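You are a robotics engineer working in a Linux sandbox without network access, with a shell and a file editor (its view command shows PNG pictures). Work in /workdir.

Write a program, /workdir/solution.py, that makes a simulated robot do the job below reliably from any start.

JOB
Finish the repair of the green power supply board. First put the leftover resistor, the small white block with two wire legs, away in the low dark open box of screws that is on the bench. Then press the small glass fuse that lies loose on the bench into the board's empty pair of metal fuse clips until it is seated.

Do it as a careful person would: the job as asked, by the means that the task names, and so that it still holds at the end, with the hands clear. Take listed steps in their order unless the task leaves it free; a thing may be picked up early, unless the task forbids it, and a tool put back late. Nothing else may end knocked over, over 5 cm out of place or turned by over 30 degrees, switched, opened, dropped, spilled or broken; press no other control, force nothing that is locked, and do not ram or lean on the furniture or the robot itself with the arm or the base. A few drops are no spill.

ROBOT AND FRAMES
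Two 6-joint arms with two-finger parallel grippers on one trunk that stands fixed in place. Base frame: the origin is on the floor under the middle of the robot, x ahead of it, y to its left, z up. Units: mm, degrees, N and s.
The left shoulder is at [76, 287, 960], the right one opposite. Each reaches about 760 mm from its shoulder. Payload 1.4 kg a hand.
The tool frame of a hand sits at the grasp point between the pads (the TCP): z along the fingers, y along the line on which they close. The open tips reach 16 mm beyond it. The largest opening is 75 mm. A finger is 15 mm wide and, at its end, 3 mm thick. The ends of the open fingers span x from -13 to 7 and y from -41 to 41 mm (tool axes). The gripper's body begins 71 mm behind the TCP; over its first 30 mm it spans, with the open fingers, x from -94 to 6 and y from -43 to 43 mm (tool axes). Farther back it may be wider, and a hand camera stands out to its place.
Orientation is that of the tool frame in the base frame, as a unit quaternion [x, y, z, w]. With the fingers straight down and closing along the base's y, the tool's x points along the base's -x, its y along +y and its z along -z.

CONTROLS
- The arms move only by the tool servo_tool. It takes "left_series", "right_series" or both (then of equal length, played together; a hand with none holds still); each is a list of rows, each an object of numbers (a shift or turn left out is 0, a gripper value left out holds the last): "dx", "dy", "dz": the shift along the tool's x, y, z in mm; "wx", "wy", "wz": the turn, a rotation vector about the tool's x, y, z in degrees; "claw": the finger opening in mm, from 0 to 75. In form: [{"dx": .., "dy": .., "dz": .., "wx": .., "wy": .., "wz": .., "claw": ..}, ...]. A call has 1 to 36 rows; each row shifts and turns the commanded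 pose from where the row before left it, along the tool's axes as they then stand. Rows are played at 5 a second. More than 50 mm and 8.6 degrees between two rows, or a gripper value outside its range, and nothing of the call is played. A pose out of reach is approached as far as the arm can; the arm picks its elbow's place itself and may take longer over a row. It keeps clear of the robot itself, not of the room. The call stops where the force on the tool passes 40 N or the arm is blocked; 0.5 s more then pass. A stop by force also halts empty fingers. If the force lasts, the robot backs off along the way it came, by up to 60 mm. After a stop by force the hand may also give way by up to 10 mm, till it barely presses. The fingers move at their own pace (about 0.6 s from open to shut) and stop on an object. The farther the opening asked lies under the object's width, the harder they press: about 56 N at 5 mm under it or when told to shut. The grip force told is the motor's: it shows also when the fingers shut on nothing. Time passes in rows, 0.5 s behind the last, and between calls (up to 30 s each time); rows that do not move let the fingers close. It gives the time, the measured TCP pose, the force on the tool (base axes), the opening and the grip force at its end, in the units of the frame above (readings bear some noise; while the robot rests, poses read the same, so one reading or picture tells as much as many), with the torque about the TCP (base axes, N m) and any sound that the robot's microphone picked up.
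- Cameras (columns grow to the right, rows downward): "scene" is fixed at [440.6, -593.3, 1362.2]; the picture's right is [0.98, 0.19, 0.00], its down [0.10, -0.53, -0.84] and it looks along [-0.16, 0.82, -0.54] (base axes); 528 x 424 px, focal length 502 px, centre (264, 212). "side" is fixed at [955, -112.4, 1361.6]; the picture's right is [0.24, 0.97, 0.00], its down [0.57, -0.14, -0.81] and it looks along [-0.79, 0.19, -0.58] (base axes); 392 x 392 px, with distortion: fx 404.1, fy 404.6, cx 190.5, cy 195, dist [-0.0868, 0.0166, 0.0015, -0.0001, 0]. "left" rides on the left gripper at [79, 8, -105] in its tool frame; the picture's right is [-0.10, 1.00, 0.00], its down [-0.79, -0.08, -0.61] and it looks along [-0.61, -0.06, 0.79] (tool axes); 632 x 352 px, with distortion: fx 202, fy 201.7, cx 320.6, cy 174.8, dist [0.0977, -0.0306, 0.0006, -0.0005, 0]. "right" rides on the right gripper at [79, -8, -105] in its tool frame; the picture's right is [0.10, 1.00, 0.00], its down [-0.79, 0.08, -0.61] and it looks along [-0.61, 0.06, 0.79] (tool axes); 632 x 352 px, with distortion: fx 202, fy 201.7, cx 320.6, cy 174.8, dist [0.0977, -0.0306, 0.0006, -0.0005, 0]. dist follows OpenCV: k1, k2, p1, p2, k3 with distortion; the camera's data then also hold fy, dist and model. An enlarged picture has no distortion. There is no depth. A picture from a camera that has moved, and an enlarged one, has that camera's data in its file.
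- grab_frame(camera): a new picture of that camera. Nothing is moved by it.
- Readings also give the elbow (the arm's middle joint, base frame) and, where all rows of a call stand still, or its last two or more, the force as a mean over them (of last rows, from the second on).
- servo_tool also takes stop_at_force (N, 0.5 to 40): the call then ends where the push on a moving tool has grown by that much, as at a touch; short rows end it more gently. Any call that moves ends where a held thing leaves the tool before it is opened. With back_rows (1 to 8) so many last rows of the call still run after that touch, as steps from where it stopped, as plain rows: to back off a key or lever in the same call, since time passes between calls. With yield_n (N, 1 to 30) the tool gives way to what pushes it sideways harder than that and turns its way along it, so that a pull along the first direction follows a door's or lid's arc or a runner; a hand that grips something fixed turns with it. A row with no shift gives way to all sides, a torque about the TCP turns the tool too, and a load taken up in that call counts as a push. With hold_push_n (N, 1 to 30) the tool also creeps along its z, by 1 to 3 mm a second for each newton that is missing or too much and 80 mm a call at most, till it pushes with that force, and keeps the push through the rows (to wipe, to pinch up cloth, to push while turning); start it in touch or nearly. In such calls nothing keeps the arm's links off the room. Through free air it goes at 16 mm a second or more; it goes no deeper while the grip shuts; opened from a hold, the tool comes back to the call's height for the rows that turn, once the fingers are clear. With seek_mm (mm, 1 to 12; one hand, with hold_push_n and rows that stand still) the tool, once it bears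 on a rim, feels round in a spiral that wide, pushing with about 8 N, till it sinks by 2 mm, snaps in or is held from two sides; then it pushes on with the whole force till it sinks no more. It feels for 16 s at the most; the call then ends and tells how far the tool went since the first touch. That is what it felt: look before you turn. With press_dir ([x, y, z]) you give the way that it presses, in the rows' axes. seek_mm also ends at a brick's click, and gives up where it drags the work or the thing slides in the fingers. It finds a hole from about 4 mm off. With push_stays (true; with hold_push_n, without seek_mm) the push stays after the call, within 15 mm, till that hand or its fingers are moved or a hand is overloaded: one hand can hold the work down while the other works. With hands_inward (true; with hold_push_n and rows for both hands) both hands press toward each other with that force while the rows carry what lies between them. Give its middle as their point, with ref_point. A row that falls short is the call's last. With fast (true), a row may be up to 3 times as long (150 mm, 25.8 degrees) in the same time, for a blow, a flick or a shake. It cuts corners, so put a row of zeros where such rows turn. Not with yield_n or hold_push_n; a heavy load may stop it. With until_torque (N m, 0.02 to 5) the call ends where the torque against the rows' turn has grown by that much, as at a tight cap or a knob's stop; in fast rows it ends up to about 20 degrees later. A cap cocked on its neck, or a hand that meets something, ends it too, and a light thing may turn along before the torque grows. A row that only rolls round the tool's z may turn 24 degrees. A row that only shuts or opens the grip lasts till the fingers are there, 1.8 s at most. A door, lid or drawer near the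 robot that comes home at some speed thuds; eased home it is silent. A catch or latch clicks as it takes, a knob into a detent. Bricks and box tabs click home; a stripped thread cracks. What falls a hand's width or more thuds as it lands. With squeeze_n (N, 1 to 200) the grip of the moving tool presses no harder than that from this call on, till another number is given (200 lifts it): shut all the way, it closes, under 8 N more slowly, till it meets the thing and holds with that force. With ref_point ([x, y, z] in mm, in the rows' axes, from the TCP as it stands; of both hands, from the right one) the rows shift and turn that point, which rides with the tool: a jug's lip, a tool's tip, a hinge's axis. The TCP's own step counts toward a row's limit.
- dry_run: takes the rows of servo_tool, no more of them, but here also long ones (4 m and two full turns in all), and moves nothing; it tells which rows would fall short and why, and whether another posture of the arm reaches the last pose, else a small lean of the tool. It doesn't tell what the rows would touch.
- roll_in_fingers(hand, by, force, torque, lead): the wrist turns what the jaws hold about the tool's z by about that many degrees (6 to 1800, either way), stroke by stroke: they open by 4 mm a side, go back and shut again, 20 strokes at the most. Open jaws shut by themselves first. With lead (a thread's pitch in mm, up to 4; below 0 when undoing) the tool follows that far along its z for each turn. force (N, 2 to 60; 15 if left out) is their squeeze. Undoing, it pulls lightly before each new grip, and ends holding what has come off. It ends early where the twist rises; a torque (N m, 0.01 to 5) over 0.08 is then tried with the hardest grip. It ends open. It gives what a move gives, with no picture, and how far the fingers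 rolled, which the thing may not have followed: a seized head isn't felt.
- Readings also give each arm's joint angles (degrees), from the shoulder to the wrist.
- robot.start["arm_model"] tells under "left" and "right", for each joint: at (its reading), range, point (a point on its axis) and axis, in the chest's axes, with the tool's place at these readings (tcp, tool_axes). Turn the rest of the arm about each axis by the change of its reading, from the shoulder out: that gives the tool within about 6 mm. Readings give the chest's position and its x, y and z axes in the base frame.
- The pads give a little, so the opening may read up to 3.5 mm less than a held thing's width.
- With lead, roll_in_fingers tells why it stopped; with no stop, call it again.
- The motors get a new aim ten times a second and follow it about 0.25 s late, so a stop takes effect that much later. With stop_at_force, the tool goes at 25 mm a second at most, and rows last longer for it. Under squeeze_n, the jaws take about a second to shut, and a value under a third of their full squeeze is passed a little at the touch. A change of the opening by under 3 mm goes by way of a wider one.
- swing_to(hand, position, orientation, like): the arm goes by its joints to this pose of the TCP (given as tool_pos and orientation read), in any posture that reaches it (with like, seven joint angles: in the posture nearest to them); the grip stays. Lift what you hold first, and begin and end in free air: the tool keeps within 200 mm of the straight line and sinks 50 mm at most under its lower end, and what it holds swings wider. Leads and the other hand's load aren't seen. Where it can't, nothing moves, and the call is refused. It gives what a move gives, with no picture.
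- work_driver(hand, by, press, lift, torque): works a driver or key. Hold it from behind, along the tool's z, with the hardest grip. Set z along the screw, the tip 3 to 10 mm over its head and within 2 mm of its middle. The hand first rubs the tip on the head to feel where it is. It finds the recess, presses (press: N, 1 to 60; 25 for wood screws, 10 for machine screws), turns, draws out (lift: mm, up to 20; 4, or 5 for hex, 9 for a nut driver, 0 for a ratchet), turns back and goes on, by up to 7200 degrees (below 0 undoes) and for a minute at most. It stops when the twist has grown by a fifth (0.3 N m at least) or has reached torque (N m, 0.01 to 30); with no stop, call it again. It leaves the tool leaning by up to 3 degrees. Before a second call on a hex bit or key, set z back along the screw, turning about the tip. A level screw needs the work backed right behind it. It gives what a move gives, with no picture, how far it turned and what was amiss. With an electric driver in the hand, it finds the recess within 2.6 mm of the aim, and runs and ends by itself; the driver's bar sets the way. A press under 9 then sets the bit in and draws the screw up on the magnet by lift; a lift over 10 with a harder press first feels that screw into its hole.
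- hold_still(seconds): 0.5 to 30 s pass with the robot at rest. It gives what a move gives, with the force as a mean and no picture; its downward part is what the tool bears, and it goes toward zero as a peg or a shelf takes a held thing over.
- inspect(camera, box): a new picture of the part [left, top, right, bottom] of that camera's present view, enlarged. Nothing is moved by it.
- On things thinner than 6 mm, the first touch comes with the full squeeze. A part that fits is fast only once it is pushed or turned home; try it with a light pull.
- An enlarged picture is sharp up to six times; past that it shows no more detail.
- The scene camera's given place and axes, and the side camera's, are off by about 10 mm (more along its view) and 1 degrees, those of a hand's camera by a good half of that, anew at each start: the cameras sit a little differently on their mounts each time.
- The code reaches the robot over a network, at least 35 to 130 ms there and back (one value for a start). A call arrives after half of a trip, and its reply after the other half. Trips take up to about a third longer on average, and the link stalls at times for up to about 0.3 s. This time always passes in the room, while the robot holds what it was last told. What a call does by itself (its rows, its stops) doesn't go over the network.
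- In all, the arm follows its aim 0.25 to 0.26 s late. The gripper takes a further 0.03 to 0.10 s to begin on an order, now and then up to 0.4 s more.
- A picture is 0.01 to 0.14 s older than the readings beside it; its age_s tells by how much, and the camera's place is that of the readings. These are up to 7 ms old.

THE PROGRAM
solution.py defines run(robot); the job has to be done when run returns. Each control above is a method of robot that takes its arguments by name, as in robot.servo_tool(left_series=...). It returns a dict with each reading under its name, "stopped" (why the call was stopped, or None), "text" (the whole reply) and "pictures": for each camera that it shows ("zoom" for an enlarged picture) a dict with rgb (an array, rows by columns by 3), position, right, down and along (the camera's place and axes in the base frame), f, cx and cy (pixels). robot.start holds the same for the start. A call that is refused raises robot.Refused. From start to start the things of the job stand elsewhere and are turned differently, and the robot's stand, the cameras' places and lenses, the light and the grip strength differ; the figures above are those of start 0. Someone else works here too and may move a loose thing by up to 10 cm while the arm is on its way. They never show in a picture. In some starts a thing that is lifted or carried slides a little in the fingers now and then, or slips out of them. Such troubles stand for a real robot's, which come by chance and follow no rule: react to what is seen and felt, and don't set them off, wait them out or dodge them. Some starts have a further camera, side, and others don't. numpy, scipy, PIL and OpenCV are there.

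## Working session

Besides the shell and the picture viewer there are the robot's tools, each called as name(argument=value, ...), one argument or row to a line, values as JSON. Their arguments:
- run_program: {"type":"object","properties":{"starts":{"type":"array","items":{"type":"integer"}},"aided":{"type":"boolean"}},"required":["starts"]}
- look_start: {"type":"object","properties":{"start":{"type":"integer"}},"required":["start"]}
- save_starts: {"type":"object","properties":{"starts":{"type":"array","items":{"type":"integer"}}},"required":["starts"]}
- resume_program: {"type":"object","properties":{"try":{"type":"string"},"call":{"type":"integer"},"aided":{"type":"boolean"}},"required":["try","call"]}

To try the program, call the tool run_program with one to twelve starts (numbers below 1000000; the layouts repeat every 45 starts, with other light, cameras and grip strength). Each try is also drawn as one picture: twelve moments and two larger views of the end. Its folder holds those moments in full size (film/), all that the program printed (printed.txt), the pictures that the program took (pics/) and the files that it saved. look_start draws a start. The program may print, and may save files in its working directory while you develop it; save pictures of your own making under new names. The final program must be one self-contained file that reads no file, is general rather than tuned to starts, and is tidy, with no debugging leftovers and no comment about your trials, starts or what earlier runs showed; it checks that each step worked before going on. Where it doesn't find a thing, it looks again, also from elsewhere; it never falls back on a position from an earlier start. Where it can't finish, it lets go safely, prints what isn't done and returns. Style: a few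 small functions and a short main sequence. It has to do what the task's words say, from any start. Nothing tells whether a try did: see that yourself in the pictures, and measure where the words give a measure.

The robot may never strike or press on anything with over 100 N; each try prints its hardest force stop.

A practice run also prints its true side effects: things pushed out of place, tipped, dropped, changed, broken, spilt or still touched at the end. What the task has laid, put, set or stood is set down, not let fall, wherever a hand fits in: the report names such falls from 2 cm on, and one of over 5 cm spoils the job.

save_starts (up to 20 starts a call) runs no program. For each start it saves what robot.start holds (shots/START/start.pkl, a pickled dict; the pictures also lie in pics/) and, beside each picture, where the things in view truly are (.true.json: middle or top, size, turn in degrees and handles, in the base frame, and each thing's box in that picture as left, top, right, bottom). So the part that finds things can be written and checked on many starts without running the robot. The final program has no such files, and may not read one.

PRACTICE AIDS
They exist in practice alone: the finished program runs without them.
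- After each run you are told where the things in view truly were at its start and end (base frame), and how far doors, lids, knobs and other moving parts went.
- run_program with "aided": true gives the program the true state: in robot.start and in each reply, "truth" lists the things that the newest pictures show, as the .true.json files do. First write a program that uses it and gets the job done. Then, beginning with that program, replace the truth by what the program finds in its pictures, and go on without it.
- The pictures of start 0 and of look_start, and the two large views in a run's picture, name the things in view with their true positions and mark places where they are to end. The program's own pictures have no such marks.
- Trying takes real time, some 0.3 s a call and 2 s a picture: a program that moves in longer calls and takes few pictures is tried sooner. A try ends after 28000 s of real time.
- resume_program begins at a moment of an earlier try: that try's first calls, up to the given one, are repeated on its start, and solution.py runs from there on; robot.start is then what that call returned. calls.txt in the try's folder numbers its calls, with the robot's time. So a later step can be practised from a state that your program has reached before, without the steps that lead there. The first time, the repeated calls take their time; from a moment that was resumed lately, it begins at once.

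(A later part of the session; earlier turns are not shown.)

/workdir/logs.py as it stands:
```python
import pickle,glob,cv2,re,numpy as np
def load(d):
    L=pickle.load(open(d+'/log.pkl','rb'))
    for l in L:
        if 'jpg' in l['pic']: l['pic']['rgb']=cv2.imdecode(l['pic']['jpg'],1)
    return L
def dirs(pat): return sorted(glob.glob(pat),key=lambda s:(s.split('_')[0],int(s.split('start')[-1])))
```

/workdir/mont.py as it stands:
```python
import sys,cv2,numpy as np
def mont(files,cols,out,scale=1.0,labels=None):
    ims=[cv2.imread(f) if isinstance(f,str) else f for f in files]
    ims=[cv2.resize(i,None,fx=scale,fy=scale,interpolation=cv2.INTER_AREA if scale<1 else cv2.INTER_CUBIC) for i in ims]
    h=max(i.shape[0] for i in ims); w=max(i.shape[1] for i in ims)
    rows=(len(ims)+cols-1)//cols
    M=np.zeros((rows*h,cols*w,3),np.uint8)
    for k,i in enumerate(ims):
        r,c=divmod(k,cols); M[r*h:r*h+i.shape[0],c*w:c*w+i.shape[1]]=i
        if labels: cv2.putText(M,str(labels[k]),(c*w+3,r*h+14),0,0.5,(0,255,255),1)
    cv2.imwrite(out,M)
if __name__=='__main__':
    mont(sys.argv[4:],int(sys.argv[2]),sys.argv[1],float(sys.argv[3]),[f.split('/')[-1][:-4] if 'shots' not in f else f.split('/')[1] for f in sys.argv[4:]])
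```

```bash
cd /workdir; cat src/hooks.py src/x11.py cmp.py sh.py; python cmp.py runs/060_start41; ls runs/060_start41 runs/060_start41/pics | head -80
```

```text
import pickle, sys, time, traceback
np.set_printoptions(precision=1, suppress=True, linewidth=200)
LOG=[];TRUTH={};ARM=[None]
_out=open('trace.txt','w')
def say(*a):
    print(*a,file=_out,flush=True)
def where(k=2):
    f=sys._getframe(k);n=[]
    while f and f.f_code.co_name not in('run','persist','_run'):
        if f.f_code.co_name not in ('error','<listcomp>','play','look','move','way_to_clips','<lambda>'): n.append(f.f_code.co_name)
        f=f.f_back
    return '.'.join(n[::-1][-3:])
_read=Arm.read
def read(self,reply):
    self.reply=reply;self.F=np.array(reply[self.side+'_ft_force'])
    for t in reply.get('truth') or []: TRUTH[t['name']]=t
    return _read(self,reply)
Arm.read=read
class Spy:
    def __init__(s,r): s.r=r
    def __getattr__(s,n): return getattr(s.r,n)
    def inspect(s,**k): s.last=s.r.inspect(**k);return s.last
_look=Arm.look
def look(self,point,zoom):
    if not isinstance(self.robot,Spy): self.robot=Spy(self.robot)
    v=_look(self,point,zoom);r=self.robot.last;ARM[0]=self
    for t in r.get('truth') or []: TRUTH[t['name']]=t
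    if 'heard' in r['text']: say('INSPECT HEARD',r['text'][-200:])
    pic=dict(r['pictures']['zoom']);pic['jpg']=cv2.imencode('.png',pic.pop('rgb'))[1]
    LOG.append(dict(tag=where()+'_'+self.side[0],cam=self.side,pic=pic,pose=self.pose,camera=v.camera,w=self.opening,truth=[t for t in r.get('truth') or [] if any(k in t['name'] for k in('fuse','resistor','screws','supply'))],zoom=zoom,point=point,clock=self.reply['clock'],held=self.held,tilt=self.tilt.copy(),fits=[]))
    say('  look',len(LOG)-1,LOG[-1]['tag'],np.array(point),zoom,[(t['name'][-5:],t['centre'],t['yaw'],t['tilt']) for t in LOG[-1]['truth']])
    return v
Arm.look=look
_play=Arm.play
def play(self,poses,claw=None,**o):
    p0=at(self.told)
    try: _play(self,poses,claw,**o)
    finally:
        r=self.reply;o.pop('press_dir',0)
        extra=[l for l in r['text'].split('\n') if not l.startswith(('left_','right_','chest','clock','truth')) and 'joints allow' not in l and l.strip()]
        say('t%.1f'%r['clock'],self.side[0],where(),'d',at(poses[-1])-p0,'got',at(self.told)-p0,'tip',self.tip,'F',self.F,'w',self.opening,o or '',('STOP '+r['stopped']) if r['stopped'] else '',' '.join(extra)[:300])
Arm.play=play
_fit=View.fit
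def fit(self,model,guess,*a):
    p,m=_fit(self,model,guess,*a);name=[k for k,v in globals().items() if v is model] or ['FINGER']
    LOG[-1]['fits'].append((name[0],guess,a,p,m))
    say('   #%d'%(len(LOG)-1),name[0],'%.2f'%m,at(p),'yaw %.1f'%heading(p),'moved',at(p)-at(guess),'tool',at(inv(ARM[0].pose)@p))
    return p,m
View.fit=fit
_fb=fit_board
def fit_board(view,guess,*a):
    p,n=_fb(view,guess,*a);A=ARM[0];rel=inv(p)@A.pose
    LOG[-1]['fits'].append(('BOARD',guess,a,p,n))
    say('   #%d'%(len(LOG)-1),'BOARD',n,at(p),'yaw %.1f'%heading(p),'tip',at(rel,TIP),'tilts',tilts(rel,nearest(0,heading(rel@frame(DOWN)))  if abs(heading(rel@frame(DOWN)))<90 else 180),*(('fuse',at(rel@A.held),(rel@A.held)[1:3,0]*57.3) if A.held is not None else ()))
    return p,n
_print=print
def print(*a,**k):
    _print(*a,**k)
    if 'file' not in k: _print('!!',*a,file=_out,flush=True)
_run=run
def run(robot):
    try: _run(robot)
    except Exception: print(traceback.format_exc()[-600:])
    finally: pickle.dump(LOG,open('log.pkl','wb'))

def seat_fuse(*a): raise Trouble('dev: resistor only')
def persist(step, arm, *things, _p=persist):
    if arm.side=='right' and step is calibrate: raise Trouble('dev: resistor only')
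    return _p(step,arm,*things)
import sys,re
# compact trace: join each move with the following BOARD line
o=[]
for l in open(sys.argv[1]+'/trace.txt'):
    l=re.sub(r'\s+',' ',l).replace('[ ','[').strip()
    if l.startswith('look'): continue
    m=re.match(r'(t[\d.]+) (\w) (\S*) ?d (\[.*?\]) got (\[.*?\]) tip \[.*? (\S+) ?\] F (\[.*?\]) w (\S+)(.*)',l)
    if m: o.append('%s %s d%s g%s z%s F%s w%s%s'%(m[1],m[3].split('.')[-2 if m[3].endswith('shift') and '.' in m[3] else -1],m[4],m[5],m[6],m[7],m[8],m[9].replace("'hold_push_n'",'push')));continue
    m=re.match(r'(#\d+) BOARD (\d+) .*?tip (.*)',l)
    if m: l=' %s B%s tip%s'%(m[1],m[2],m[3].replace('tilts ',''))
    if l.startswith((' #','#')) and o and len(o[-1])<130: o[-1]+=' |'+l
    else: o.append(l)
print('\n'.join(o))
# sh.py run:idx run:idx ... [cols] [scale]: pictures with fitted axes
exec(open('off.py').read())
A=sys.argv[1:];sc=float(A.pop());cols=int(A.pop());ims=[];C={}
for a in A:
    r,I=a.split(':');d='runs/%s_start%s'%tuple(r.split('/'));L=C.setdefault(d,None) or load(d);C[d]=L
    for i in map(int,I.split(',')):
        l=L[i];v=View(l['pic'],l['camera']);ln=[]
        for f in l['fits'][-1:]:
            h={'BOX':(51.5,28),'RESISTOR':(27,4.5),'BOARD':(9.5,3)}.get(f[0],(10,2.6))
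            ln.append((at(f[3],[(a*h[0],b*h[1],0) for a,b in((1,1),(1,-1),(-1,-1),(-1,1))]),(0,0,255)))
        im=draw(v,ln);cv2.putText(im,'%s:%d %s'%(r,i,' '.join('%.2f'%f[4] for f in l['fits'][-1:])),(5,25),0,.8,(0,255,255),2);ims.append(cv2.resize(im,None,fx=sc,fy=sc,interpolation=cv2.INTER_AREA))
while len(ims)%cols: ims.append(ims[0]*0)
cv2.imwrite('v/a.png',np.vstack([np.hstack(ims[k:k+cols]) for k in range(0,len(ims),cols)]))
t2.6 go d[7.8 -286.6 -6.6] g[7.4 -288.7 -6.1] z1000.6 F[0.5 0.5 -0.6] w75.0
t4.4 go d[146.3 -21.9 -120.7] g[144.6 -21.5 -115.1] z890.6 F[-7.3 -3. -1.1] w55.0 |#0 FINGER 0.87 [408.5 429.7 886.7] yaw 179.4 moved [0.2 -0.7 -3.9] tool [7.1 -1.2 20.1]
#1 FINGER 0.88 [408.6 429.8 886.5] yaw 179.4 moved [0.1 0. -0.2] tool [7. -1.1 20.3] |#1 FINGER 0.88 [408.5 429.8 886.6] yaw 179.4 moved [-0.1 0. 0.1] tool [7.1 -1.1 20.2]
t6.8 go d[-8.9 -210.8 79.3] g[-7.9 -211.2 72.7] z963.5 F[-1.9 -0.7 -2.5] w55.0 |#3 BOX 0.23 [338.4 74.5 841.9] yaw -1.1 moved [-14.6 -19.5 9.9] tool [68.7 -145.1 138.3]
#3 BOX 0.23 [338. 75.9 844.5] yaw -0.0 moved [-15. -18.1 12.5] tool [69.2 -143.7 135.7] |#3 BOX 0.18 [375.2 78. 837.2] yaw 60.6 moved [22.2 -16. 5.2] tool [32. -141.4 143. ]
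#3 BOX 0.18 [367.9 60.2 851. ] yaw 120.0 moved [14.9 -33.8 19. ] tool [39.2 -159.3 129.2] |#3 BOX 0.19 [369.2 57. 845.7] yaw 122.2 moved [16.2 -37. 13.7] tool [37.8 -162.4 134.6]
#3 BOX 0.24 [338.4 75.8 843.7] yaw 178.9 moved [-14.6 -18.2 11.7] tool [68.7 -143.7 136.5] |#4 BOX 0.24 [587.3 305.4 847.2] yaw 7.3 moved [27.3 5.4 15.2] tool [-179. 87. 132.3]
#4 BOX 0.23 [577.3 321.9 847.4] yaw 44.7 moved [17.3 21.9 15.4] tool [-168.9 103.4 132.1] |#4 BOX 0.23 [570.1 321.6 864.7] yaw 43.3 moved [10.1 21.6 32.7] tool [-161.7 103. 114.7]
#4 BOX 0.27 [578.9 327.6 852.9] yaw 96.5 moved [18.9 27.6 20.9] tool [-170.6 109.1 126.5] |#4 BOX 0.27 [579.1 327.7 852.9] yaw 96.3 moved [19.1 27.7 20.9] tool [-170.7 109.2 126.5]
#4 BOX 0.19 [549.4 302.9 817.3] yaw -180.0 moved [-10.6 2.9 -14.7] tool [-141.2 84.4 162.1]
t9.3 go d[67. 70.2 7.1] g[70.7 69.1 14.5] z977.3 F[-7.9 -0.3 -4. ] w55.0 |#6 BOX 0.59 [617.2 201. 838.8] yaw 22.7 moved [12.2 5. 6.8] tool [-112.3 -89.4 176. ]
#6 BOX 0.59 [616.8 201.1 839.2] yaw 23.1 moved [11.8 5.1 7.2] tool [-111.9 -89.3 175.6] |#6 BOX 0.41 [609.9 207.2 839. ] yaw 30.0 moved [4.9 11.2 7. ] tool [-105.1 -83.1 174.6]
#6 BOX 0.39 [601.8 202.2 821. ] yaw 111.7 moved [-3.2 6.2 -11. ] tool [-94.2 -87.9 191.1] |#6 BOX 0.39 [601.9 202.9 821.1] yaw 110.9 moved [-3.1 6.9 -10.9] tool [-94.4 -87.3 191.1]
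#6 BOX 0.32 [588.9 208.1 833.8] yaw 121.7 moved [-16.1 12.1 1.8] tool [-83.6 -82. 176.4] |#7 BOX 0.20 [652.4 363.2 845.8] yaw -15.7 moved [3.4 3.2 13.8] tool [-149.8 72.4 174.4]
#7 BOX 0.19 [665.9 379.1 856.6] yaw 40.1 moved [16.9 19.1 24.6] tool [-165. 88.1 165.8] |#7 BOX 0.19 [674.8 384.4 850.5] yaw 45.8 moved [25.8 24.4 18.5] tool [-172.9 93.3 173.2]
#7 BOX 0.19 [662.2 343.1 854.8] yaw 87.6 moved [13.2 -16.9 22.8] tool [-160.7 52.1 167.1] |#7 BOX 0.24 [662.7 342.5 856.7] yaw 128.6 moved [13.7 -17.5 24.7] tool [-161.5 51.5 165.3]
#7 BOX 0.24 [663.2 342.8 856.3] yaw 128.8 moved [14.2 -17.2 24.3] tool [-162. 51.8 165.8]
t12.7 go d[-141. -149.8 -9.1] g[-143.9 -147. -14.7] z964.5 F[6. -1.7 1.3] w55.0 |#9 RESISTOR 0.40 [466.7 100.7 790.5] yaw 71.0 moved [-3.3 -0.3 6. ] tool [-136.6 -43. 188. ]
#10 RESISTOR 0.19 [460.9 -76.3 781.6] yaw -52.5 moved [6.9 -13.3 -2.9] tool [-131.8 -220.3 195.5] |#11 RESISTOR 0.02 [554.7 336.2 798.8] yaw 54.2 moved [1.7 -1.8 14.3] tool [-223.3 192.8 179.9]
#12 RESISTOR 0.03 [452.6 194. 790.4] yaw 1.2 moved [6.6 -2. 5.9] tool [-122.1 50.1 188.8] |#13 RESISTOR 0.02 [558.6 376.7 792.7] yaw 52.0 moved [1.6 4.7 8.2] tool [-227.2 233.3 186.1]
#14 RESISTOR -0.03 [474.6 -38.6 773.7] yaw -5.3 moved [-4.4 9.4 -10.8] tool [-145.5 -182.6 203.5]
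t17.2 go d[132.6 -45. -63. ] g[134. -45.4 -59.1] z904.3 F[-9.5 3.6 -2.7] w31.0 |#15 RESISTOR 0.33 [463.4 94.6 779.1] yaw 71.7 moved [-3.3 -6.1 -11.3] tool [33.4 -4.9 139. ]
t18.3 go d[-3.3 -2.5 -65.4] g[-1.2 -2.4 -61.4] z843.4 F[2.4 0.4 2. ] w31.0 |#16 RESISTOR 0.26 [458.7 94.2 783.3] yaw 71.1 moved [-5.6 -2.7 -1.2] tool [18.2 -7.4 75.9]
#17 RESISTOR 0.26 [458.8 94.1 783.3] yaw 71.1 moved [-0.3 -0.8 -1.2] tool [18.1 -7.3 76. ]
t19.4 lower d[-3.7 1.2 -12. ] g[-6.3 2.6 -17.6] z826.5 F[5.3 -3.1 -0.5] w31.0 |#18 RESISTOR 0.34 [457.9 95.7 786.6] yaw 69.1 moved [-1.2 0.8 2.1] tool [13.5 -0.5 55.8]
t20.3 lower d[-0.7 -0.7 -9.7] g[1.7 -2.9 -4.9] z821.8 F[0.5 0. 2.2] w31.0 |#19 RESISTOR 0.33 [457.9 97.1 788.1] yaw 69.8 moved [0.6 2.9 3.6] tool [15.9 -4. 48.9]
t21.3 lower d[-1.9 1.5 -8.6] g[-2. 1.9 -9.4] z812.8 F[-0.7 -0.2 2.2] w31.0 |#20 RESISTOR 0.34 [456.6 95.9 781.9] yaw 69.9 moved [-0.2 1.4 -2.6] tool [12.7 -2.2 47. ]
t22.2 lower d[-0.3 2.3 -6.3] g[-1.9 1.7 -7.6] z805.8 F[-0.3 0.7 0.9] w31.0 |#21 RESISTOR 0.38 [456.4 96.6 783.2] yaw 68.7 moved [-0.9 -1.2 -1.3] tool [10.3 -0.2 38.8]
t23.2 lower d[0.5 1.4 -4.5] g[1.7 1. -3.8] z802.2 F[-0.7 0. 1.1] w31.0 |#22 RESISTOR 0.37 [455.7 95.2 779.9] yaw 69.9 moved [-1.2 -2.5 -4.6] tool [7.7 -2.2 39.3]
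t24.1 lower d[-0.4 1.8 -3.7] g[-1.5 2.4 -4.3] z798.3 F[-0.2 -1.4 1.1] w31.0 |#23 RESISTOR 0.34 [457.2 100.5 787.6] yaw 69.0 moved [-0. 1.6 3.1] tool [8.5 -0. 27.3]
t25.0 lower d[-0.1 -0.2 -3. ] g[0.4 -0.6 -3.7] z795.2 F[4.2 -1.7 1.8] w31.0 |#24 RESISTOR 0.33 [454.6 94.3 780.5] yaw 68.8 moved [-1.5 -3.6 -4. ] tool [3.6 -1.3 32.7]
t26.0 lower d[-0.5 0.2 -3. ] g[0.8 -0.1 -3.3] z792.4 F[-0.3 -0.1 1.9] w31.0 |#25 RESISTOR 0.33 [454. 93.8 779.6] yaw 69.0 moved [-2. -4. -4.9] tool [2.3 -2.5 30.9]
t26.9 lower d[-1.1 0.5 -3. ] g[-2. 1.1 -4.2] z788.6 F[-0.2 -0.3 2.5] w31.0 |#26 RESISTOR 0.31 [455.9 98.8 784.9] yaw 68.9 moved [-0. 0.7 0.4] tool [5. 0. 20.8]
t27.8 lower d[0.1 0.3 -3. ] g[0.4 1.3 -2.1] z786.8 F[-0.4 -0.1 1.7] w31.0 |#27 RESISTOR 0.29 [453.3 93.4 779.5] yaw 69.0 moved [-2.4 -5.1 -5. ] tool [-0.6 -0.4 26. ]
t30.6 touch_down d[0. 0. 0.] g[0.8 0.1 -3. ] z784.2 F[0.2 0. 5.3] w31.0 {push: 3}
t31.4 touch_down d[0. 0. 7.5] g[-0.1 -0.2 0.8] z785. F[1.8 -2.4 1.7] w31.0 |#28 RESISTOR 0.26 [452.9 91.9 778.7] yaw 69.1 moved [-2.4 -6.2 -5.8] tool [-2.3 -1.2 25.3]
t33.1 grip d[0. 0. 0.] g[1. 0.5 -0.4] z784.8 F[-0.8 0.4 1.9] w21.0
t33.9 lift d[4. -2. 14.] g[1. -0.6 10. ] z794.8 F[-3.9 3.3 1.1] w21.0
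t34.6 lift d[0. 0. 13.8] g[-2.7 1.9 5.4] z800.2 F[1.3 -0.9 -1.9] w21.0
t35.4 lift d[0. 0. 8.4] g[-0.6 0.3 4.5] z804.7 F[-0.4 -0.3 -1.6] w21.0
t36.8 grip d[0. 0. 0.] g[0.1 -0.1 0.1] z804.8 F[-0.2 -0.1 -1.9] w21.0 |#29 RESISTOR 0.29 [453.9 92.1 775.9] yaw 69.3 moved [-1.4 -6.1 -8.6] tool [2.9 3. 47.4]
t37.8 lower d[2. 1.5 -4.4] g[2.4 0.3 0.4] z805.6 F[-1.6 1.2 -1.7] w21.0 |#30 RESISTOR 0.27 [455.6 95.3 779.9] yaw 69.7 moved [-2.7 -7.4 -9.2] tool [5. 1.1 43.7]
t38.7 lower d[0.6 1.5 -4.6] g[3.2 1.1 -0.6] z805.4 F[2.2 -2.3 0.7] w21.0 |#31 RESISTOR 0.25 [456.9 97.9 782.8] yaw 69.4 moved [-1.5 -4.8 -6.3] tool [5.4 -1.9 40.6]
t39.6 lower d[-1.5 1.1 -4.6] g[0.1 1.7 -4.7] z801.3 F[1.4 -2.5 0.4] w21.0 |#32 RESISTOR 0.24 [454.4 92.7 778. ] yaw 69.1 moved [-3.9 -10. -11.1] tool [-1. -2.3 42.9]
t40.6 lower d[-1.5 0.5 -3.6] g[-2.2 1.4 -4.9] z796.9 F[3.7 -2.5 0.5] w21.0 |#33 RESISTOR 0.20 [455.5 96. 781. ] yaw 69.5 moved [-2.8 -6.8 -8.1] tool [-0.1 0.3 35. ]
t41.5 lower d[-0.2 -0.3 -3. ] g[-1. 0.5 -4.5] z793. F[3.1 -1.9 1.1] w21.0 |#34 RESISTOR 0.18 [453.3 91.3 776.1] yaw 69.1 moved [-5.1 -11.4 -12.9] tool [-4.8 0.9 37.1]
t42.4 lower d[0.6 -0.5 -3. ] g[0.6 0.4 -0.8] z792.6 F[-1.8 -0.1 0.4] w21.0 |#35 RESISTOR 0.19 [455.9 98.9 785.4] yaw 69.2 moved [-2.5 -3.8 -3.6] tool [0.2 0.6 25.7]
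t43.4 lower d[0.4 -0.6 -3. ] g[1.8 -0.9 -0.8] z792.2 F[-4. 1.8 0.3] w21.0 |#36 RESISTOR 0.17 [455.2 98. 784.4] yaw 68.7 moved [-3.1 -4.7 -4.7] tool [-0.3 -1.7 26.3]
t44.3 lower d[-0.6 0.1 -3. ] g[1.7 -1.5 -1.3] z791.2 F[3.4 -1.4 0.9] w21.0 |#37 RESISTOR 0.15 [454.5 95.2 775.3] yaw 67.8 moved [-3.9 -7.5 -13.8] tool [0.1 -3.7 34.6]
t45.2 lower d[-1.6 1.1 -3. ] g[-2.5 2. -5. ] z786.4 F[-1.2 1.4 0.6] w21.0 |#38 RESISTOR 0.19 [462. 98.5 780.9] yaw 67.9 moved [3.6 -4.2 -8.2] tool [1.9 5.8 23.9]
t48.0 touch_down d[0. 0. 0.] g[1.6 -0.5 -3.4] z783.8 F[1.6 -1.3 5. ] w21.0 {push: 3}
t48.8 touch_down d[0. 0. 7.5] g[-0.3 -0.1 0.8] z784.6 F[0.4 -1.1 3. ] w21.0 |#39 RESISTOR 0.16 [454.4 96.2 776.3] yaw 68.2 moved [-3.9 -6.5 -12.8] tool [-1.8 -2.3 27.4]
t50.9 grip d[0. 0. 0.] g[1.7 -0.7 -0.4] z784.5 F[-0.1 0.2 1.3] w9.2 {'squeeze_n': 4}
t52.3 grip d[0. 0. 0.] g[-0.1 -0.7 0.1] z784.6 F[0.4 -0.7 2.7] w8.5 {'squeeze_n': 20}
t53.1 lift d[4. -2. 14.] g[-1.6 0.6 8.7] z793.3 F[-4.6 1.8 -0.6] w8.5
t53.9 lift d[0. 0. 15.8] g[-1.5 2.1 7.7] z801. F[-2.7 1.4 -2.4] w8.5
t54.6 lift d[0. 0. 8.1] g[-0.2 0.4 6.3] z807.3 F[-1.1 -0.1 -2.5] w8.5
t55.6 lift d[4.1 -2. 14. ] g[5.1 -2.6 16.9] z824.2 F[-0.4 0.7 -2. ] w8.5
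t56.5 lift d[0. 0. 30.8] g[-0.7 0.2 28.4] z852.6 F[1.7 -1.9 -1.4] w8.5
t57.6 go d[-0.3 0.1 47.4] g[-0.2 1.1 47.2] z899.8 F[0.7 -0.3 -1.7] w8.5
t61.8 go d[156.7 92.9 12.1] g[155.6 88.6 25.8] z925.7 F[1.7 -0.4 0.7] w8.5 |#40 BOX 0.43 [648.2 202.6 844.7] yaw 20.1 moved [24.7 4.2 12.7] tool [23.3 5. 100.7]
t63.2 go d[37.7 11.5 -59.3] g[39.6 10.5 -57.7] z868.3 F[-12.8 3.3 -1.1] w8.5 |#41 BOX 0.39 [648.3 201.8 835.5] yaw 22.0 moved [-12.6 -4.6 3.5] tool [36.3 4.8 36.2]
!! Trying again, as the box is not where it was.
t64.3 go d[-1.2 -1.9 30.6] g[-1.3 3.4 17.5] z886.8 F[-4.3 1.1 -1.6] w8.5
t66.3 go d[-182.1 -57.8 83.3] g[-179.3 -58.8 80.5] z967. F[12.1 -2.9 4.7] w8.5 |#43 BOX 0.47 [644.8 194.9 812. ] yaw 19.9 moved [-4.2 12.9 -20. ] tool [-132.4 46.7 200.6]
#43 BOX 0.47 [644.9 195.4 811.9] yaw 20.0 moved [-4.1 13.4 -20.1] tool [-132.5 47.1 200.7] |#43 BOX 0.39 [631.5 192.6 832.9] yaw 30.0 moved [-17.5 10.6 0.9] tool [-123.4 44.1 177.6]
#43 BOX 0.38 [627.6 164.8 815.7] yaw 111.5 moved [-21.4 -17.2 -16.3] tool [-115.8 16.7 194.2] |#43 BOX 0.38 [627.1 164.5 816.3] yaw 112.4 moved [-21.9 -17.5 -15.7] tool [-115.5 16.4 193.6]
#43 BOX 0.30 [677.2 189.7 828.3] yaw 122.1 moved [28.2 7.7 -3.7] tool [-167.2 40.8 191. ] |#44 BOX 0.49 [506.9 -41.2 876.7] yaw 27.3 moved [0.9 -16.2 44.7] tool [-6.7 -189.5 114.8]
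#44 BOX 0.49 [506.9 -41. 877.2] yaw 27.5 moved [0.9 -16. 45.2] tool [-6.7 -189.3 114.4] |#44 BOX 0.45 [509. -34.5 873.2] yaw 31.0 moved [3. -9.5 41.2] tool [-8.1 -182.7 118.6]
< truncated lines 167-224 >
...48.8 344.2 858.2] yaw 120.6 moved [8.8 -0.8 26.2] tool [-140.5 -16.6 130.2]
t96.7 go d[-0.6 -279.1 0.8] g[-2.4 -280.8 2.8] z971.9 F[-6.2 4.9 -3.9] w8.5 |#70 BOX 0.24 [347.2 -36.6 821.2] yaw -0.8 moved [-7.8 6.4 -10.8] tool [74.7 -109.6 164.1]
#70 BOX 0.24 [341.2 -71.1 834.5] yaw -0.0 moved [-13.8 -28.1 2.5] tool [79.1 -144.6 151.6] |#70 BOX 0.22 [373. -49.3 831.6] yaw 61.5 moved [18. -6.3 -0.4] tool [47.9 -122.5 157.1]
#70 BOX 0.22 [373. -49.4 831.3] yaw 61.5 moved [18. -6.4 -0.7] tool [47.9 -122.6 157.5] |#70 BOX 0.21 [376.8 -35.6 820.4] yaw 117.1 moved [21.8 7.4 -11.6] tool [45.4 -108.3 168.2]
#70 BOX 0.24 [341.3 -71.3 834.1] yaw 179.9 moved [-13.7 -28.3 2.1] tool [79. -144.8 152. ] |#71 BOX 0.23 [561.6 53.3 829.4] yaw -3.3 moved [5.6 -1.7 -2.6] tool [-139. -18.8 176.9]
#71 BOX 0.23 [565.5 52.6 824.9] yaw 0.1 moved [9.5 -2.4 -7.1] tool [-142.4 -19.3 181.8] |#71 BOX 0.22 [570.8 63.9 841.9] yaw 56.5 moved [14.8 8.9 9.9] tool [-149.5 -8.6 165.1]
#71 BOX 0.22 [578.7 57.1 851.8] yaw 118.7 moved [22.7 2.1 19.8] tool [-158.6 -15.7 156.4] |#71 BOX 0.23 [581.3 54.9 836. ] yaw 113.8 moved [25.3 -0.1 4. ] tool [-159.4 -17.3 172.5]
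#71 BOX 0.23 [561.8 53.5 828.9] yaw 176.4 moved [5.8 -1.5 -3.1] tool [-139.1 -18.5 177.4]
t99.6 go d[-66.7 141.1 -2.7] g[-66.4 143.3 -3.8] z968.9 F[2.9 -1. 1.7] w8.5 |#73 BOX 0.28 [332.4 56.5 836.6] yaw -10.3 moved [5.4 -9.5 4.6] tool [4.6 -167.4 147. ]
#73 BOX 0.30 [343.7 39.4 851.1] yaw 57.9 moved [16.7 -26.6 19.1] tool [-6.6 -184.4 132.3] |#73 BOX 0.36 [343. 40.7 857.8] yaw 86.9 moved [16. -25.3 25.8] tool [-5.8 -183. 125.6]
#73 BOX 0.36 [342.9 40.7 857.9] yaw 87.0 moved [15.9 -25.3 25.9] tool [-5.8 -183. 125.4] |#73 BOX 0.34 [344.4 37.4 852.3] yaw 90.0 moved [17.4 -28.6 20.3] tool [-7.3 -186.3 131. ]
#73 BOX 0.27 [332.1 56.6 837. ] yaw 169.5 moved [5.1 -9.4 5. ] tool [4.8 -167.2 146.6] |#74 BOX 0.28 [338.6 357.2 822.2] yaw -0.2 moved [30.6 -19.8 -9.8] tool [-3. 133.2 164.1]
#74 BOX 0.28 [338. 356.5 823.7] yaw 0.0 moved [30. -20.5 -8.3] tool [-2.4 132.4 162.7] |#74 BOX 0.26 [338.4 350.6 850.7] yaw 89.4 moved [30.4 -26.4 18.7] tool [-2.6 126.9 135.6]
#74 BOX 0.26 [338.6 351.4 849.6] yaw 89.3 moved [30.6 -25.6 17.6] tool [-2.8 127.6 136.8] |#74 BOX 0.22 [326.9 348.7 830.2] yaw 140.9 moved [18.9 -28.3 -1.8] tool [8.9 124.8 156.1]
#74 BOX 0.28 [337.8 356.4 823.8] yaw 179.9 moved [29.8 -20.6 -8.2] tool [-2.2 132.3 162.6]
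t102.1 go d[69.5 -2.5 1. ] g[68.3 -3.4 5.6] z974.4 F[-6.3 1.2 -2.6] w8.5 |#76 BOX 0.21 [557.6 201.1 818.9] yaw -4.4 moved [5.6 -1.9 -13.1] tool [-145. -17.8 178. ]
#76 BOX 0.21 [581.4 217.7 836.6] yaw 58.9 moved [29.4 14.7 4.6] tool [-169.5 -1.5 161.1] |#76 BOX 0.24 [577.2 218.4 830.2] yaw 68.2 moved [25.2 15.4 -1.8] tool [-165.1 -0.7 167.4]
#76 BOX 0.28 [569.4 202.9 841.3] yaw 116.4 moved [17.4 -0.1 9.3] tool [-157.7 -16.2 156. ] |#76 BOX 0.28 [568.9 203.1 842.3] yaw 115.9 moved [16.9 0.1 10.3] tool [-157.2 -16. 155. ]
#76 BOX 0.26 [568.7 201.1 838.6] yaw 120.0 moved [16.7 -1.9 6.6] tool [-156.9 -18. 158.7] |#77 BOX 0.23 [338.2 77.5 846.4] yaw -1.5 moved [-14.8 -14.5 14.4] tool [73.7 -140.8 142.6]
#77 BOX 0.23 [338. 74.9 845.4] yaw 0.5 moved [-15. -17.1 13.4] tool [73.9 -143.4 143.6] |#77 BOX 0.19 [374.2 65.7 834.1] yaw 57.1 moved [21.2 -26.3 2.1] tool [38.2 -152.6 156.4]
#77 BOX 0.18 [366. 76.7 831.2] yaw 89.9 moved [13. -15.3 -0.8] tool [46.5 -141.6 158.9] |#77 BOX 0.18 [377.6 91.8 828.2] yaw 114.7 moved [24.6 -0.2 -3.8] tool [35. -126.5 162.3]
#77 BOX 0.23 [341. 68.3 836.3] yaw 178.8 moved [-12. -23.7 4.3] tool [71.3 -149.9 152.9]
t104.8 go d[69.1 70.6 -4.2] g[68.5 71. -5.9] z968.2 F[-10.6 0. -5.2] w8.5 |#79 BOX 0.53 [621.5 193.5 828.9] yaw 15.1 moved [24.5 -0.5 -3.1] tool [-125.6 -96.8 174.3]
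#79 BOX 0.52 [621.1 193.8 829.5] yaw 15.3 moved [24.1 -0.2 -2.5] tool [-125.3 -96.6 173.7] |#79 BOX 0.35 [587.1 220. 843.6] yaw 88.9 moved [-9.9 26. 11.6] tool [-93.3 -70.5 155.3]
#79 BOX 0.36 [602.4 170.5 836.8] yaw 109.4 moved [5.4 -23.5 4.8] tool [-107.8 -120. 164. ] |#79 BOX 0.35 [597.1 188.4 837.4] yaw 108.2 moved [0.1 -5.6 5.4] tool [-102.6 -102.1 162.8]
#79 BOX 0.31 [594.3 203.4 828. ] yaw 120.0 moved [-2.7 9.4 -4. ] tool [-98.5 -87.1 171.7] |#80 BOX 0.23 [666.7 236.7 853.6] yaw -8.5 moved [17.7 -26.3 21.6] tool [-173.6 -52.9 155.7]
#80 BOX 0.23 [669. 290.4 847.6] yaw 59.0 moved [20. 27.4 15.6] tool [-174.8 0.8 161.9] |#80 BOX 0.23 [664.9 291.5 850.2] yaw 60.9 moved [15.9 28.5 18.2] tool [-171. 1.9 158.8]
#80 BOX 0.26 [633.9 264. 844.4] yaw 111.5 moved [-15.1 1. 12.4] tool [-139.7 -25.8 160.6] |#80 BOX 0.26 [634.1 263.7 843.7] yaw 110.8 moved [-14.9 0.7 11.7] tool [-139.8 -26. 161.3]
#80 BOX 0.23 [644.9 272.4 818.4] yaw 179.5 moved [-4.1 9.4 -13.6] tool [-147.1 -17.3 187.8]
t107.8 go d[-0.8 -139.9 1.4] g[1.8 -141.5 -0.6] z967.9 F[-12.8 4.8 -5.5] w8.5 |#82 BOX 0.56 [620.1 191.7 844.2] yaw 21.0 moved [7.1 10.7 12.2] tool [-114.6 48.1 163.7]
#82 BOX 0.56 [620.8 191.8 843.5] yaw 20.7 moved [7.8 10.8 11.5] tool [-115.1 48.2 164.5] |#82 BOX 0.44 [626.4 189.5 838.6] yaw 30.0 moved [13.4 8.5 6.6] tool [-119.7 46.1 170.4]
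#82 BOX 0.39 [610.4 161.3 833.9] yaw 111.7 moved [-2.6 -19.7 1.9] tool [-103. 18.1 173.2] |#82 BOX 0.39 [609.1 161.5 834.7] yaw 111.2 moved [-3.9 -19.5 2.7] tool [-101.8 18.3 172.2]
#82 BOX 0.32 [592.9 164.8 844.8] yaw 137.1 moved [-20.1 -16.2 12.8] tool [-87.8 21.2 159.2] |#83 BOX 0.53 [624.6 191.5 839.9] yaw 21.2 moved [-24.4 11.5 7.9] tool [-118.1 48.4 168.8]
#83 BOX 0.53 [624.6 191.5 839.6] yaw 21.2 moved [-24.4 11.5 7.6] tool [-118. 48.4 169.1] |#83 BOX 0.37 [665.2 189.8 814.8] yaw 82.6 moved [16.2 9.8 -17.2] tool [-153.5 47.8 200.8]
#83 BOX 0.37 [665.4 189.6 815. ] yaw 82.6 moved [16.4 9.6 -17. ] tool [-153.7 47.6 200.7] |#83 BOX 0.35 [665.4 189.8 815. ] yaw 108.2 moved [16.4 9.8 -17. ] tool [-153.7 47.8 200.7]
#83 BOX 0.29 [663.5 193.8 860.2] yaw 128.3 moved [14.5 13.8 28.2] tool [-160.1 50. 155.8]
!! Trying again, as the box is not to be seen.
t111.2 go d[-71. 210.6 -0.2] g[-70.5 208.9 0.2] z970.6 F[-2.6 -1.5 -1.7] w8.5 |#85 BOX 0.24 [342.3 265.6 821.1] yaw 0.1 moved [-8.7 34.6 -10.9] tool [64.4 -94.2 165.2]
#85 BOX 0.24 [342.6 243.4 820.4] yaw 0.7 moved [-8.4 12.4 -11.6] tool [64.1 -116.5 165.7] |#85 BOX 0.17 [372. 223.3 842.3] yaw 60.7 moved [21. -7.7 10.3] tool [34.9 -136.4 143.4]
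#85 BOX 0.17 [368. 203.4 856.6] yaw 60.9 moved [17. -27.6 24.6] tool [38.9 -156.2 128.9] |#85 BOX 0.18 [367.2 206.2 861.7] yaw 105.7 moved [16.2 -24.8 29.7] tool [39.8 -153.3 123.9]
#85 BOX 0.24 [342.1 266. 821.7] yaw 180.0 moved [-8.9 35. -10.3] tool [64.5 -93.8 164.5] |#86 BOX 0.25 [332. 408.6 830.7] yaw 1.4 moved [-25. 30.6 -1.3] tool [74.3 48.9 157. ]
#86 BOX 0.25 [333.8 398.7 823.8] yaw -0.0 moved [-23.2 20.7 -8.2] tool [72.5 38.9 163.7] |#86 BOX 0.17 [360. 382.1 820.4] yaw 38.8 moved [3. 4.1 -11.6] tool [46.3 22.2 166.9]
#86 BOX 0.17 [360.5 382.1 847.7] yaw 88.3 moved [3.5 4.1 15.7] tool [46. 22.5 139.5] |#86 BOX 0.16 [349.9 407.8 831.9] yaw 143.9 moved [-7.1 29.8 -0.1] tool [56.5 48.1 155.6]
#86 BOX 0.24 [331.3 409.3 835.1] yaw 179.8 moved [-25.7 31.3 3.1] tool [75.1 49.6 152.6]
t114.9 go d[-2.1 -277.9 -0.2] g[-5.1 -277.2 4.6] z974.7 F[0.6 -0.5 -0.2] w8.5 |#88 BOX 0.25 [341.6 -71.2 834. ] yaw 0.1 moved [-13.4 -26.2 2. ] tool [77.9 -146.3 155.4]
#88 BOX 0.25 [341.1 -68.6 836.2] yaw 0.9 moved [-13.9 -23.6 4.2] tool [78.1 -143.8 153.1] |#88 BOX 0.21 [376.1 -49.1 833. ] yaw 64.2 moved [21.1 -4.1 1. ] tool [43.8 -124. 159.5]
#88 BOX 0.22 [362.3 -77.9 843.7] yaw 90.8 moved [7.3 -32.9 11.7] tool [56.2 -153.3 148.4] |#88 BOX 0.21 [368.6 -78.7 850. ] yaw 117.4 moved [13.6 -33.7 18. ] tool [49.2 -154.3 142.9]
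#88 BOX 0.25 [341.4 -70.7 834.8] yaw -180.0 moved [-13.6 -25.7 2.8] tool [78. -145.8 154.6] |#89 BOX 0.22 [570.2 62.5 821.6] yaw -0.6 moved [11.2 5.5 -10.4] tool [-147.7 -11.1 189.1]
#89 BOX 0.22 [566.1 66.8 858.5] yaw 55.8 moved [7.1 9.8 26.5] tool [-147.8 -8.2 151.8] |#89 BOX 0.22 [570.3 66.3 845.4] yaw 56.7 moved [11.3 9.3 13.4] tool [-150.5 -8.1 165.4]
#89 BOX 0.23 [573.9 57.3 853.1] yaw 114.0 moved [14.9 0.3 21.1] tool [-154.9 -17.4 158.5] |#89 BOX 0.23 [574.4 57.1 852.3] yaw 114.0 moved [15.4 0.1 20.3] tool [-155.4 -17.6 159.3]
#89 BOX 0.23 [572.9 62.4 818.6] yaw 179.7 moved [13.9 5.4 -13.4] tool [-149.9 -11.1 192.4]
t117.8 go d[-64.8 139.2 -5.8] g[-63.1 139.1 -12.1] z963.8 F[5. -0.8 1.3] w8.5 |#91 BOX 0.27 [336.1 52.2 826.1] yaw -10.8 moved [9.1 -16.8 -5.9] tool [1.8 -169.8 151.5]
#91 BOX 0.30 [343.4 39.7 848.5] yaw 57.2 moved [16.4 -29.3 16.5] tool [-5.2 -182.1 128.9] |#91 BOX 0.35 [343.6 37.1 852.5] yaw 88.8 moved [16.6 -31.9 20.5] tool [-5.3 -184.6 124.8]
#91 BOX 0.35 [343.7 37.1 852.2] yaw 88.6 moved [16.7 -31.9 20.2] tool [-5.5 -184.6 125.1] |#91 BOX 0.35 [342.8 40.1 856.3] yaw 90.3 moved [15.8 -28.9 24.3] tool [-4.5 -181.6 121.1]
#91 BOX 0.27 [325.6 68.2 812.6] yaw 176.3 moved [-1.4 -0.8 -19.4] tool [12.1 -153.9 165.3] |#92 BOX 0.28 [341.7 356.2 816.7] yaw -0.7 moved [33.7 -16.8 -15.3] tool [-5.9 134. 164.7]
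#92 BOX 0.28 [341.6 356. 816.6] yaw 0.0 moved [33.6 -17. -15.4] tool [-5.8 133.9 164.7] |#92 BOX 0.25 [338.4 348.5 849.8] yaw 90.0 moved [30.4 -24.5 17.8] tool [-2.3 126.8 131.4]
#92 BOX 0.27 [337.8 347.9 851.2] yaw 92.0 moved [29.8 -25.1 19.2] tool [-1.6 126.2 130. ] |#92 BOX 0.27 [337.9 348. 851.2] yaw 91.8 moved [29.9 -25. 19.2] tool [-1.8 126.3 130.1]
#92 BOX 0.28 [341.7 356.1 816.6] yaw 179.4 moved [33.7 -16.9 -15.4] tool [-5.9 133.9 164.7]
t120.3 go d[68.5 -0.1 6.4] g[66.3 0.6 10.4] z973.9 F[-7.8 0.9 -3.6] w8.5 |#94 BOX 0.20 [538.7 199.8 813.5] yaw -3.8 moved [-13.3 -4.2 -18.5] tool [-127.9 -19.5 181.7]
#94 BOX 0.23 [559. 204.4 841.4] yaw 59.1 moved [7. 0.4 9.4] tool [-149.1 -15.2 154.5] |#94 BOX 0.25 [564.7 219.9 843.3] yaw 67.9 moved [12.7 15.9 11.3] tool [-154.9 0.3 152.6]
#94 BOX 0.27 [565.8 203.8 843.7] yaw 116.0 moved [13.8 -0.2 11.7] tool [-156. -15.9 152.4] |#94 BOX 0.27 [566. 203.9 843.5] yaw 116.0 moved [14. -0.1 11.5] tool [-156.2 -15.8 152.6]
#94 BOX 0.25 [561.7 205.3 855.1] yaw 120.0 moved [9.7 1.3 23.1] tool [-152.3 -14.4 140.9] |#95 BOX 0.25 [339.4 74.3 840.6] yaw -1.0 moved [-12.6 -16.7 8.6] tool [70.5 -145.2 149.1]
#95 BOX 0.24 [339.6 72.7 840.9] yaw 0.0 moved [-12.4 -18.3 8.9] tool [70.3 -146.8 148.8] |#95 BOX 0.21 [360.3 59.4 849.8] yaw 89.4 moved [8.3 -31.6 17.8] tool [49.3 -160.3 140.7]
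#95 BOX 0.18 [370.5 72.5 839. ] yaw 66.2 moved [18.5 -18.5 7. ] tool [39.4 -147. 151.7] |#95 BOX 0.18 [367.7 58. 852.5] yaw 122.0 moved [15.7 -33. 20.5] tool [41.9 -161.6 138.3]
#95 BOX 0.23 [328.8 70.2 834.5] yaw 178.5 moved [-23.2 -20.8 2.5] tool [81.3 -149.3 154.8]
t122.8 go d[70.1 69. -3.8] g[72.2 65.5 -2. ] z971.7 F[-8.3 0.1 -3.3] w8.5 |#97 BOX 0.54 [621.9 193.3 827.2] yaw 15.8 moved [21.9 -0.7 -4.8] tool [-121.5 -94.2 179.9]
#97 BOX 0.54 [620.7 193.9 828.8] yaw 15.5 moved [20.7 -0.1 -3.2] tool [-120.5 -93.6 178.2] |#97 BOX 0.35 [605.5 209.4 853.4] yaw 30.0 moved [5.5 15.4 21.4] tool [-108.8 -78.2 151.7]
#97 BOX 0.37 [594.5 211.6 827.2] yaw 107.5 moved [-5.5 17.6 -4.8] tool [-94.4 -75.8 176.1] |#97 BOX 0.37 [594.6 211.7 826.8] yaw 107.5 moved [-5.4 17.7 -5.2] tool [-94.4 -75.7 176.5]
#97 BOX 0.32 [593.3 205.3 829.6] yaw 120.0 moved [-6.7 11.3 -2.4] tool [-93.6 -82.1 173.6] |#98 BOX 0.29 [636.7 275.1 845.3] yaw -4.6 moved [-12.3 17.1 13.3] tool [-139.1 -12.7 163.6]
#98 BOX 0.21 [650.8 245. 841.1] yaw 15.8 moved [1.8 -13. 9.1] tool [-152.2 -42.8 169.7] |#98 BOX 0.21 [657.6 287.9 856.6] yaw 69.6 moved [8.6 29.9 24.6] tool [-161.4 -0.1 155.1]
#98 BOX 0.27 [648.3 261.3 831.3] yaw 112.8 moved [-0.7 3.3 -0.7] tool [-148.6 -26.4 179. ] |#98 BOX 0.28 [655.9 234.7 864.5] yaw 140.6 moved [6.9 -23.3 32.5] tool [-160.4 -53.3 147.2]
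#98 BOX 0.28 [655.6 234.6 864.8] yaw 140.9 moved [6.6 -23.4 32.8] tool [-160.2 -53.3 146.9]
t125.5 go d[-2.9 -137.1 -1.6] g[-6.4 -135.4 -3.7] z967.9 F[-9.8 3.4 -4.1] w8.5 |#100 BOX 0.44 [607.7 188.6 852.8] yaw 20.3 moved [-8.3 7.6 20.8] tool [-111.9 42.3 152.6]
#100 BOX 0.44 [607.1 188.5 852.9] yaw 20.5 moved [-8.9 7.5 20.9] tool [-111.4 42.2 152.4] |#100 BOX 0.31 [627.9 196.3 838.8] yaw 88.5 moved [11.9 15.3 6.8] tool [-129.4 50.8 169.7]
#100 BOX 0.31 [637.6 194.3 827.8] yaw 94.3 moved [21.6 13.3 -4.2] tool [-137. 49.3 182.2] |#100 BOX 0.31 [638.3 194.4 827.1] yaw 94.4 moved [22.3 13.4 -4.9] tool [-137.6 49.4 183. ]
#100 BOX 0.30 [613.1 171.7 819.3] yaw 136.4 moved [-2.9 -9.3 -12.7] tool [-111.6 26.6 187.1] |#101 BOX 0.46 [644.8 196.4 811.3] yaw 20.9 moved [-4.2 19.4 -20.7] tool [-141.3 52. 199.7]
#101 BOX 0.46 [644.4 196.4 811.7] yaw 20.6 moved [-4.6 19.4 -20.3] tool [-141. 51.9 199.2] |#101 BOX 0.34 [658.5 194. 811.5] yaw 78.4 moved [9.5 17. -20.5] tool [-154.8 49.7 201.8]
#101 BOX 0.34 [665. 190.6 814.5] yaw 80.4 moved [16. 13.6 -17.5] tool [-161.7 46.3 200.1] |#101 BOX 0.34 [661.7 194.3 811.3] yaw 90.1 moved [12.7 17.3 -20.7] tool [-157.9 50.1 202.6]
#101 BOX 0.30 [671.2 185. 827. ] yaw 120.3 moved [22.2 8. -5. ] tool [-170. 40.4 189.1]
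!! Giving up, as the box is not to be seen.
t129.1 go d[-28.4 278.7 -67.9] g[-28.8 276.7 -73.5] z894.4 F[9.6 2. 1.2] w8.5
t130.3 go d[0.5 2.1 -84.4] g[4. 2.1 -75.5] z818.9 F[1.6 0.7 1.7] w8.5
t135.3 touch_down d[0. 0. 0.] g[0.9 0.6 -36. ] z782.9 F[-0.2 -0.3 6.7] w8.5 {push: 3}
t136.1 touch_down d[0. 0. 7.5] g[0.2 0.2 0.3] z783.2 F[-1.1 -0.9 2.8] w8.5
t137.7 grip d[0. 0. 0.] g[-0.5 -0.3 -0.7] z782.5 F[-2.3 -0.5 1.4] w18.5
t138.4 lift d[4.3 1.4 14. ] g[-0.1 0.1 7.4] z789.9 F[-1.7 -0.8 -1.4] w18.5
t139.2 lift d[0. 0. 20.6] g[-1.2 -0.7 14.7] z804.6 F[1.2 -0.6 -2.3] w18.5
t140.0 lift d[0. 0. 8.] g[0.7 0.7 8.8] z813.4 F[3. 0.8 -2.2] w18.5
t140.8 lift d[4.3 1.5 14. ] g[4.3 0.9 13.5] z826.9 F[0.3 -0.4 -1.9] w18.5
t141.8 lift d[0. 0. 28.1] g[-1.1 0.3 27.8] z854.7 F[4.4 0.7 -2.1] w18.5
t142.8 go d[-0. 0. 45.3] g[1.4 0.1 45. ] z899.7 F[3.3 1.7 -1.7] w18.5
t144.8 go d[-193.6 -33.1 99.1] g[-191.7 -30. 104.5] z1005.3 F[0.6 -0.5 -0.2] w18.5
t145.6 go d[0.4 2.1 -0.5] g[1. 2.9 -0.4] z1000. F[4.2 -2.7 2.8] w75.0
!! Not done: put the resistor in the box, seat the fuse
runs/060_start41:
calls.txt
film
film.png
log.pkl
pics
printed.txt
solution.py
trace.txt

runs/060_start41/pics:
000_left.json
000_left.png
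000_right.json
000_right.png
000_scene.json
000_scene.png
000_side.json
000_side.png
003_zoom.json
003_zoom.png
004_zoom.json
004_zoom.png
007_zoom.json
007_zoom.png
008_zoom.json
008_zoom.png
009_zoom.json
009_zoom.png
011_zoom.json
011_zoom.png
012_zoom.json
012_zoom.png
013_zoom.json
013_zoom.png
016_zoom.json
016_zoom.png
017_zoom.json
017_zoom.png
018_zoom.json
018_zoom.png
019_zoom.json
019_zoom.png
020_zoom.json
020_zoom.png
021_zoom.json
021_zoom.png
022_zoom.json
022_zoom.png
024_zoom.json
024_zoom.png
027_zoom.json
027_zoom.png
028_zoom.json
028_zoom.png
030_zoom.json
030_zoom.png
032_zoom.json
032_zoom.png
034_zoom.json
034_zoom.png
036_zoom.json
036_zoom.png
038_zoom.json
038_zoom.png
041_zoom.json
041_zoom.png
043_zoom.json
043_zoom.png
045_zoom.json
045_zoom.png
047_zoom.json
047_zoom.png
049_zoom.json
049_zoom.png
053_zoom.json
053_zoom.png
060_zoom.json
060_zoom.png
062_zoom.json
```

```bash
cd /workdir; cat off.py; python sh.py 060/41:5,6,40,41,42,43,79,82,100 3 0.75
```

```text
# offline helpers
import sys,os,pickle
from logs import *
from mont import mont
for f in 'a_base b_vision c_board d_arm'.split(): exec(open(f'/workdir/src/{f}.py').read())
np.set_printoptions(precision=1,suppress=True,linewidth=200)
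def collect(pat,regex,name):
    out=[]
    for d in dirs(pat):
        T={}
        for i,l in enumerate(load(d)):
            for t in l['truth'] or []: T[t['name']]=t
            if re.search(regex,l['tag']): l=dict(l,T=dict(T),id=d[5:8]+'/'+d.split('start')[-1]+':%d'%i);l['pic'].pop('jpg',0);out.append(l)
    pickle.dump(out,open(f'/tmp/{name}.pkl','wb'));return out
def get(name): return pickle.load(open(f'/tmp/{name}.pkl','rb'))
def px(view,P):
    q=np.c_[np.atleast_2d(P),np.ones(len(np.atleast_2d(P)))]@view.matrix.T;return q[:,:2]/q[:,2:]
def draw(view,lines,im=None):
    im=np.ascontiguousarray(view.rgb.astype(np.uint8)[...,::-1]) if im is None else im
    for P,c in lines: cv2.polylines(im,[np.int32(px(view,P)*16)],True,c,1,cv2.LINE_AA,4)
    return im
```

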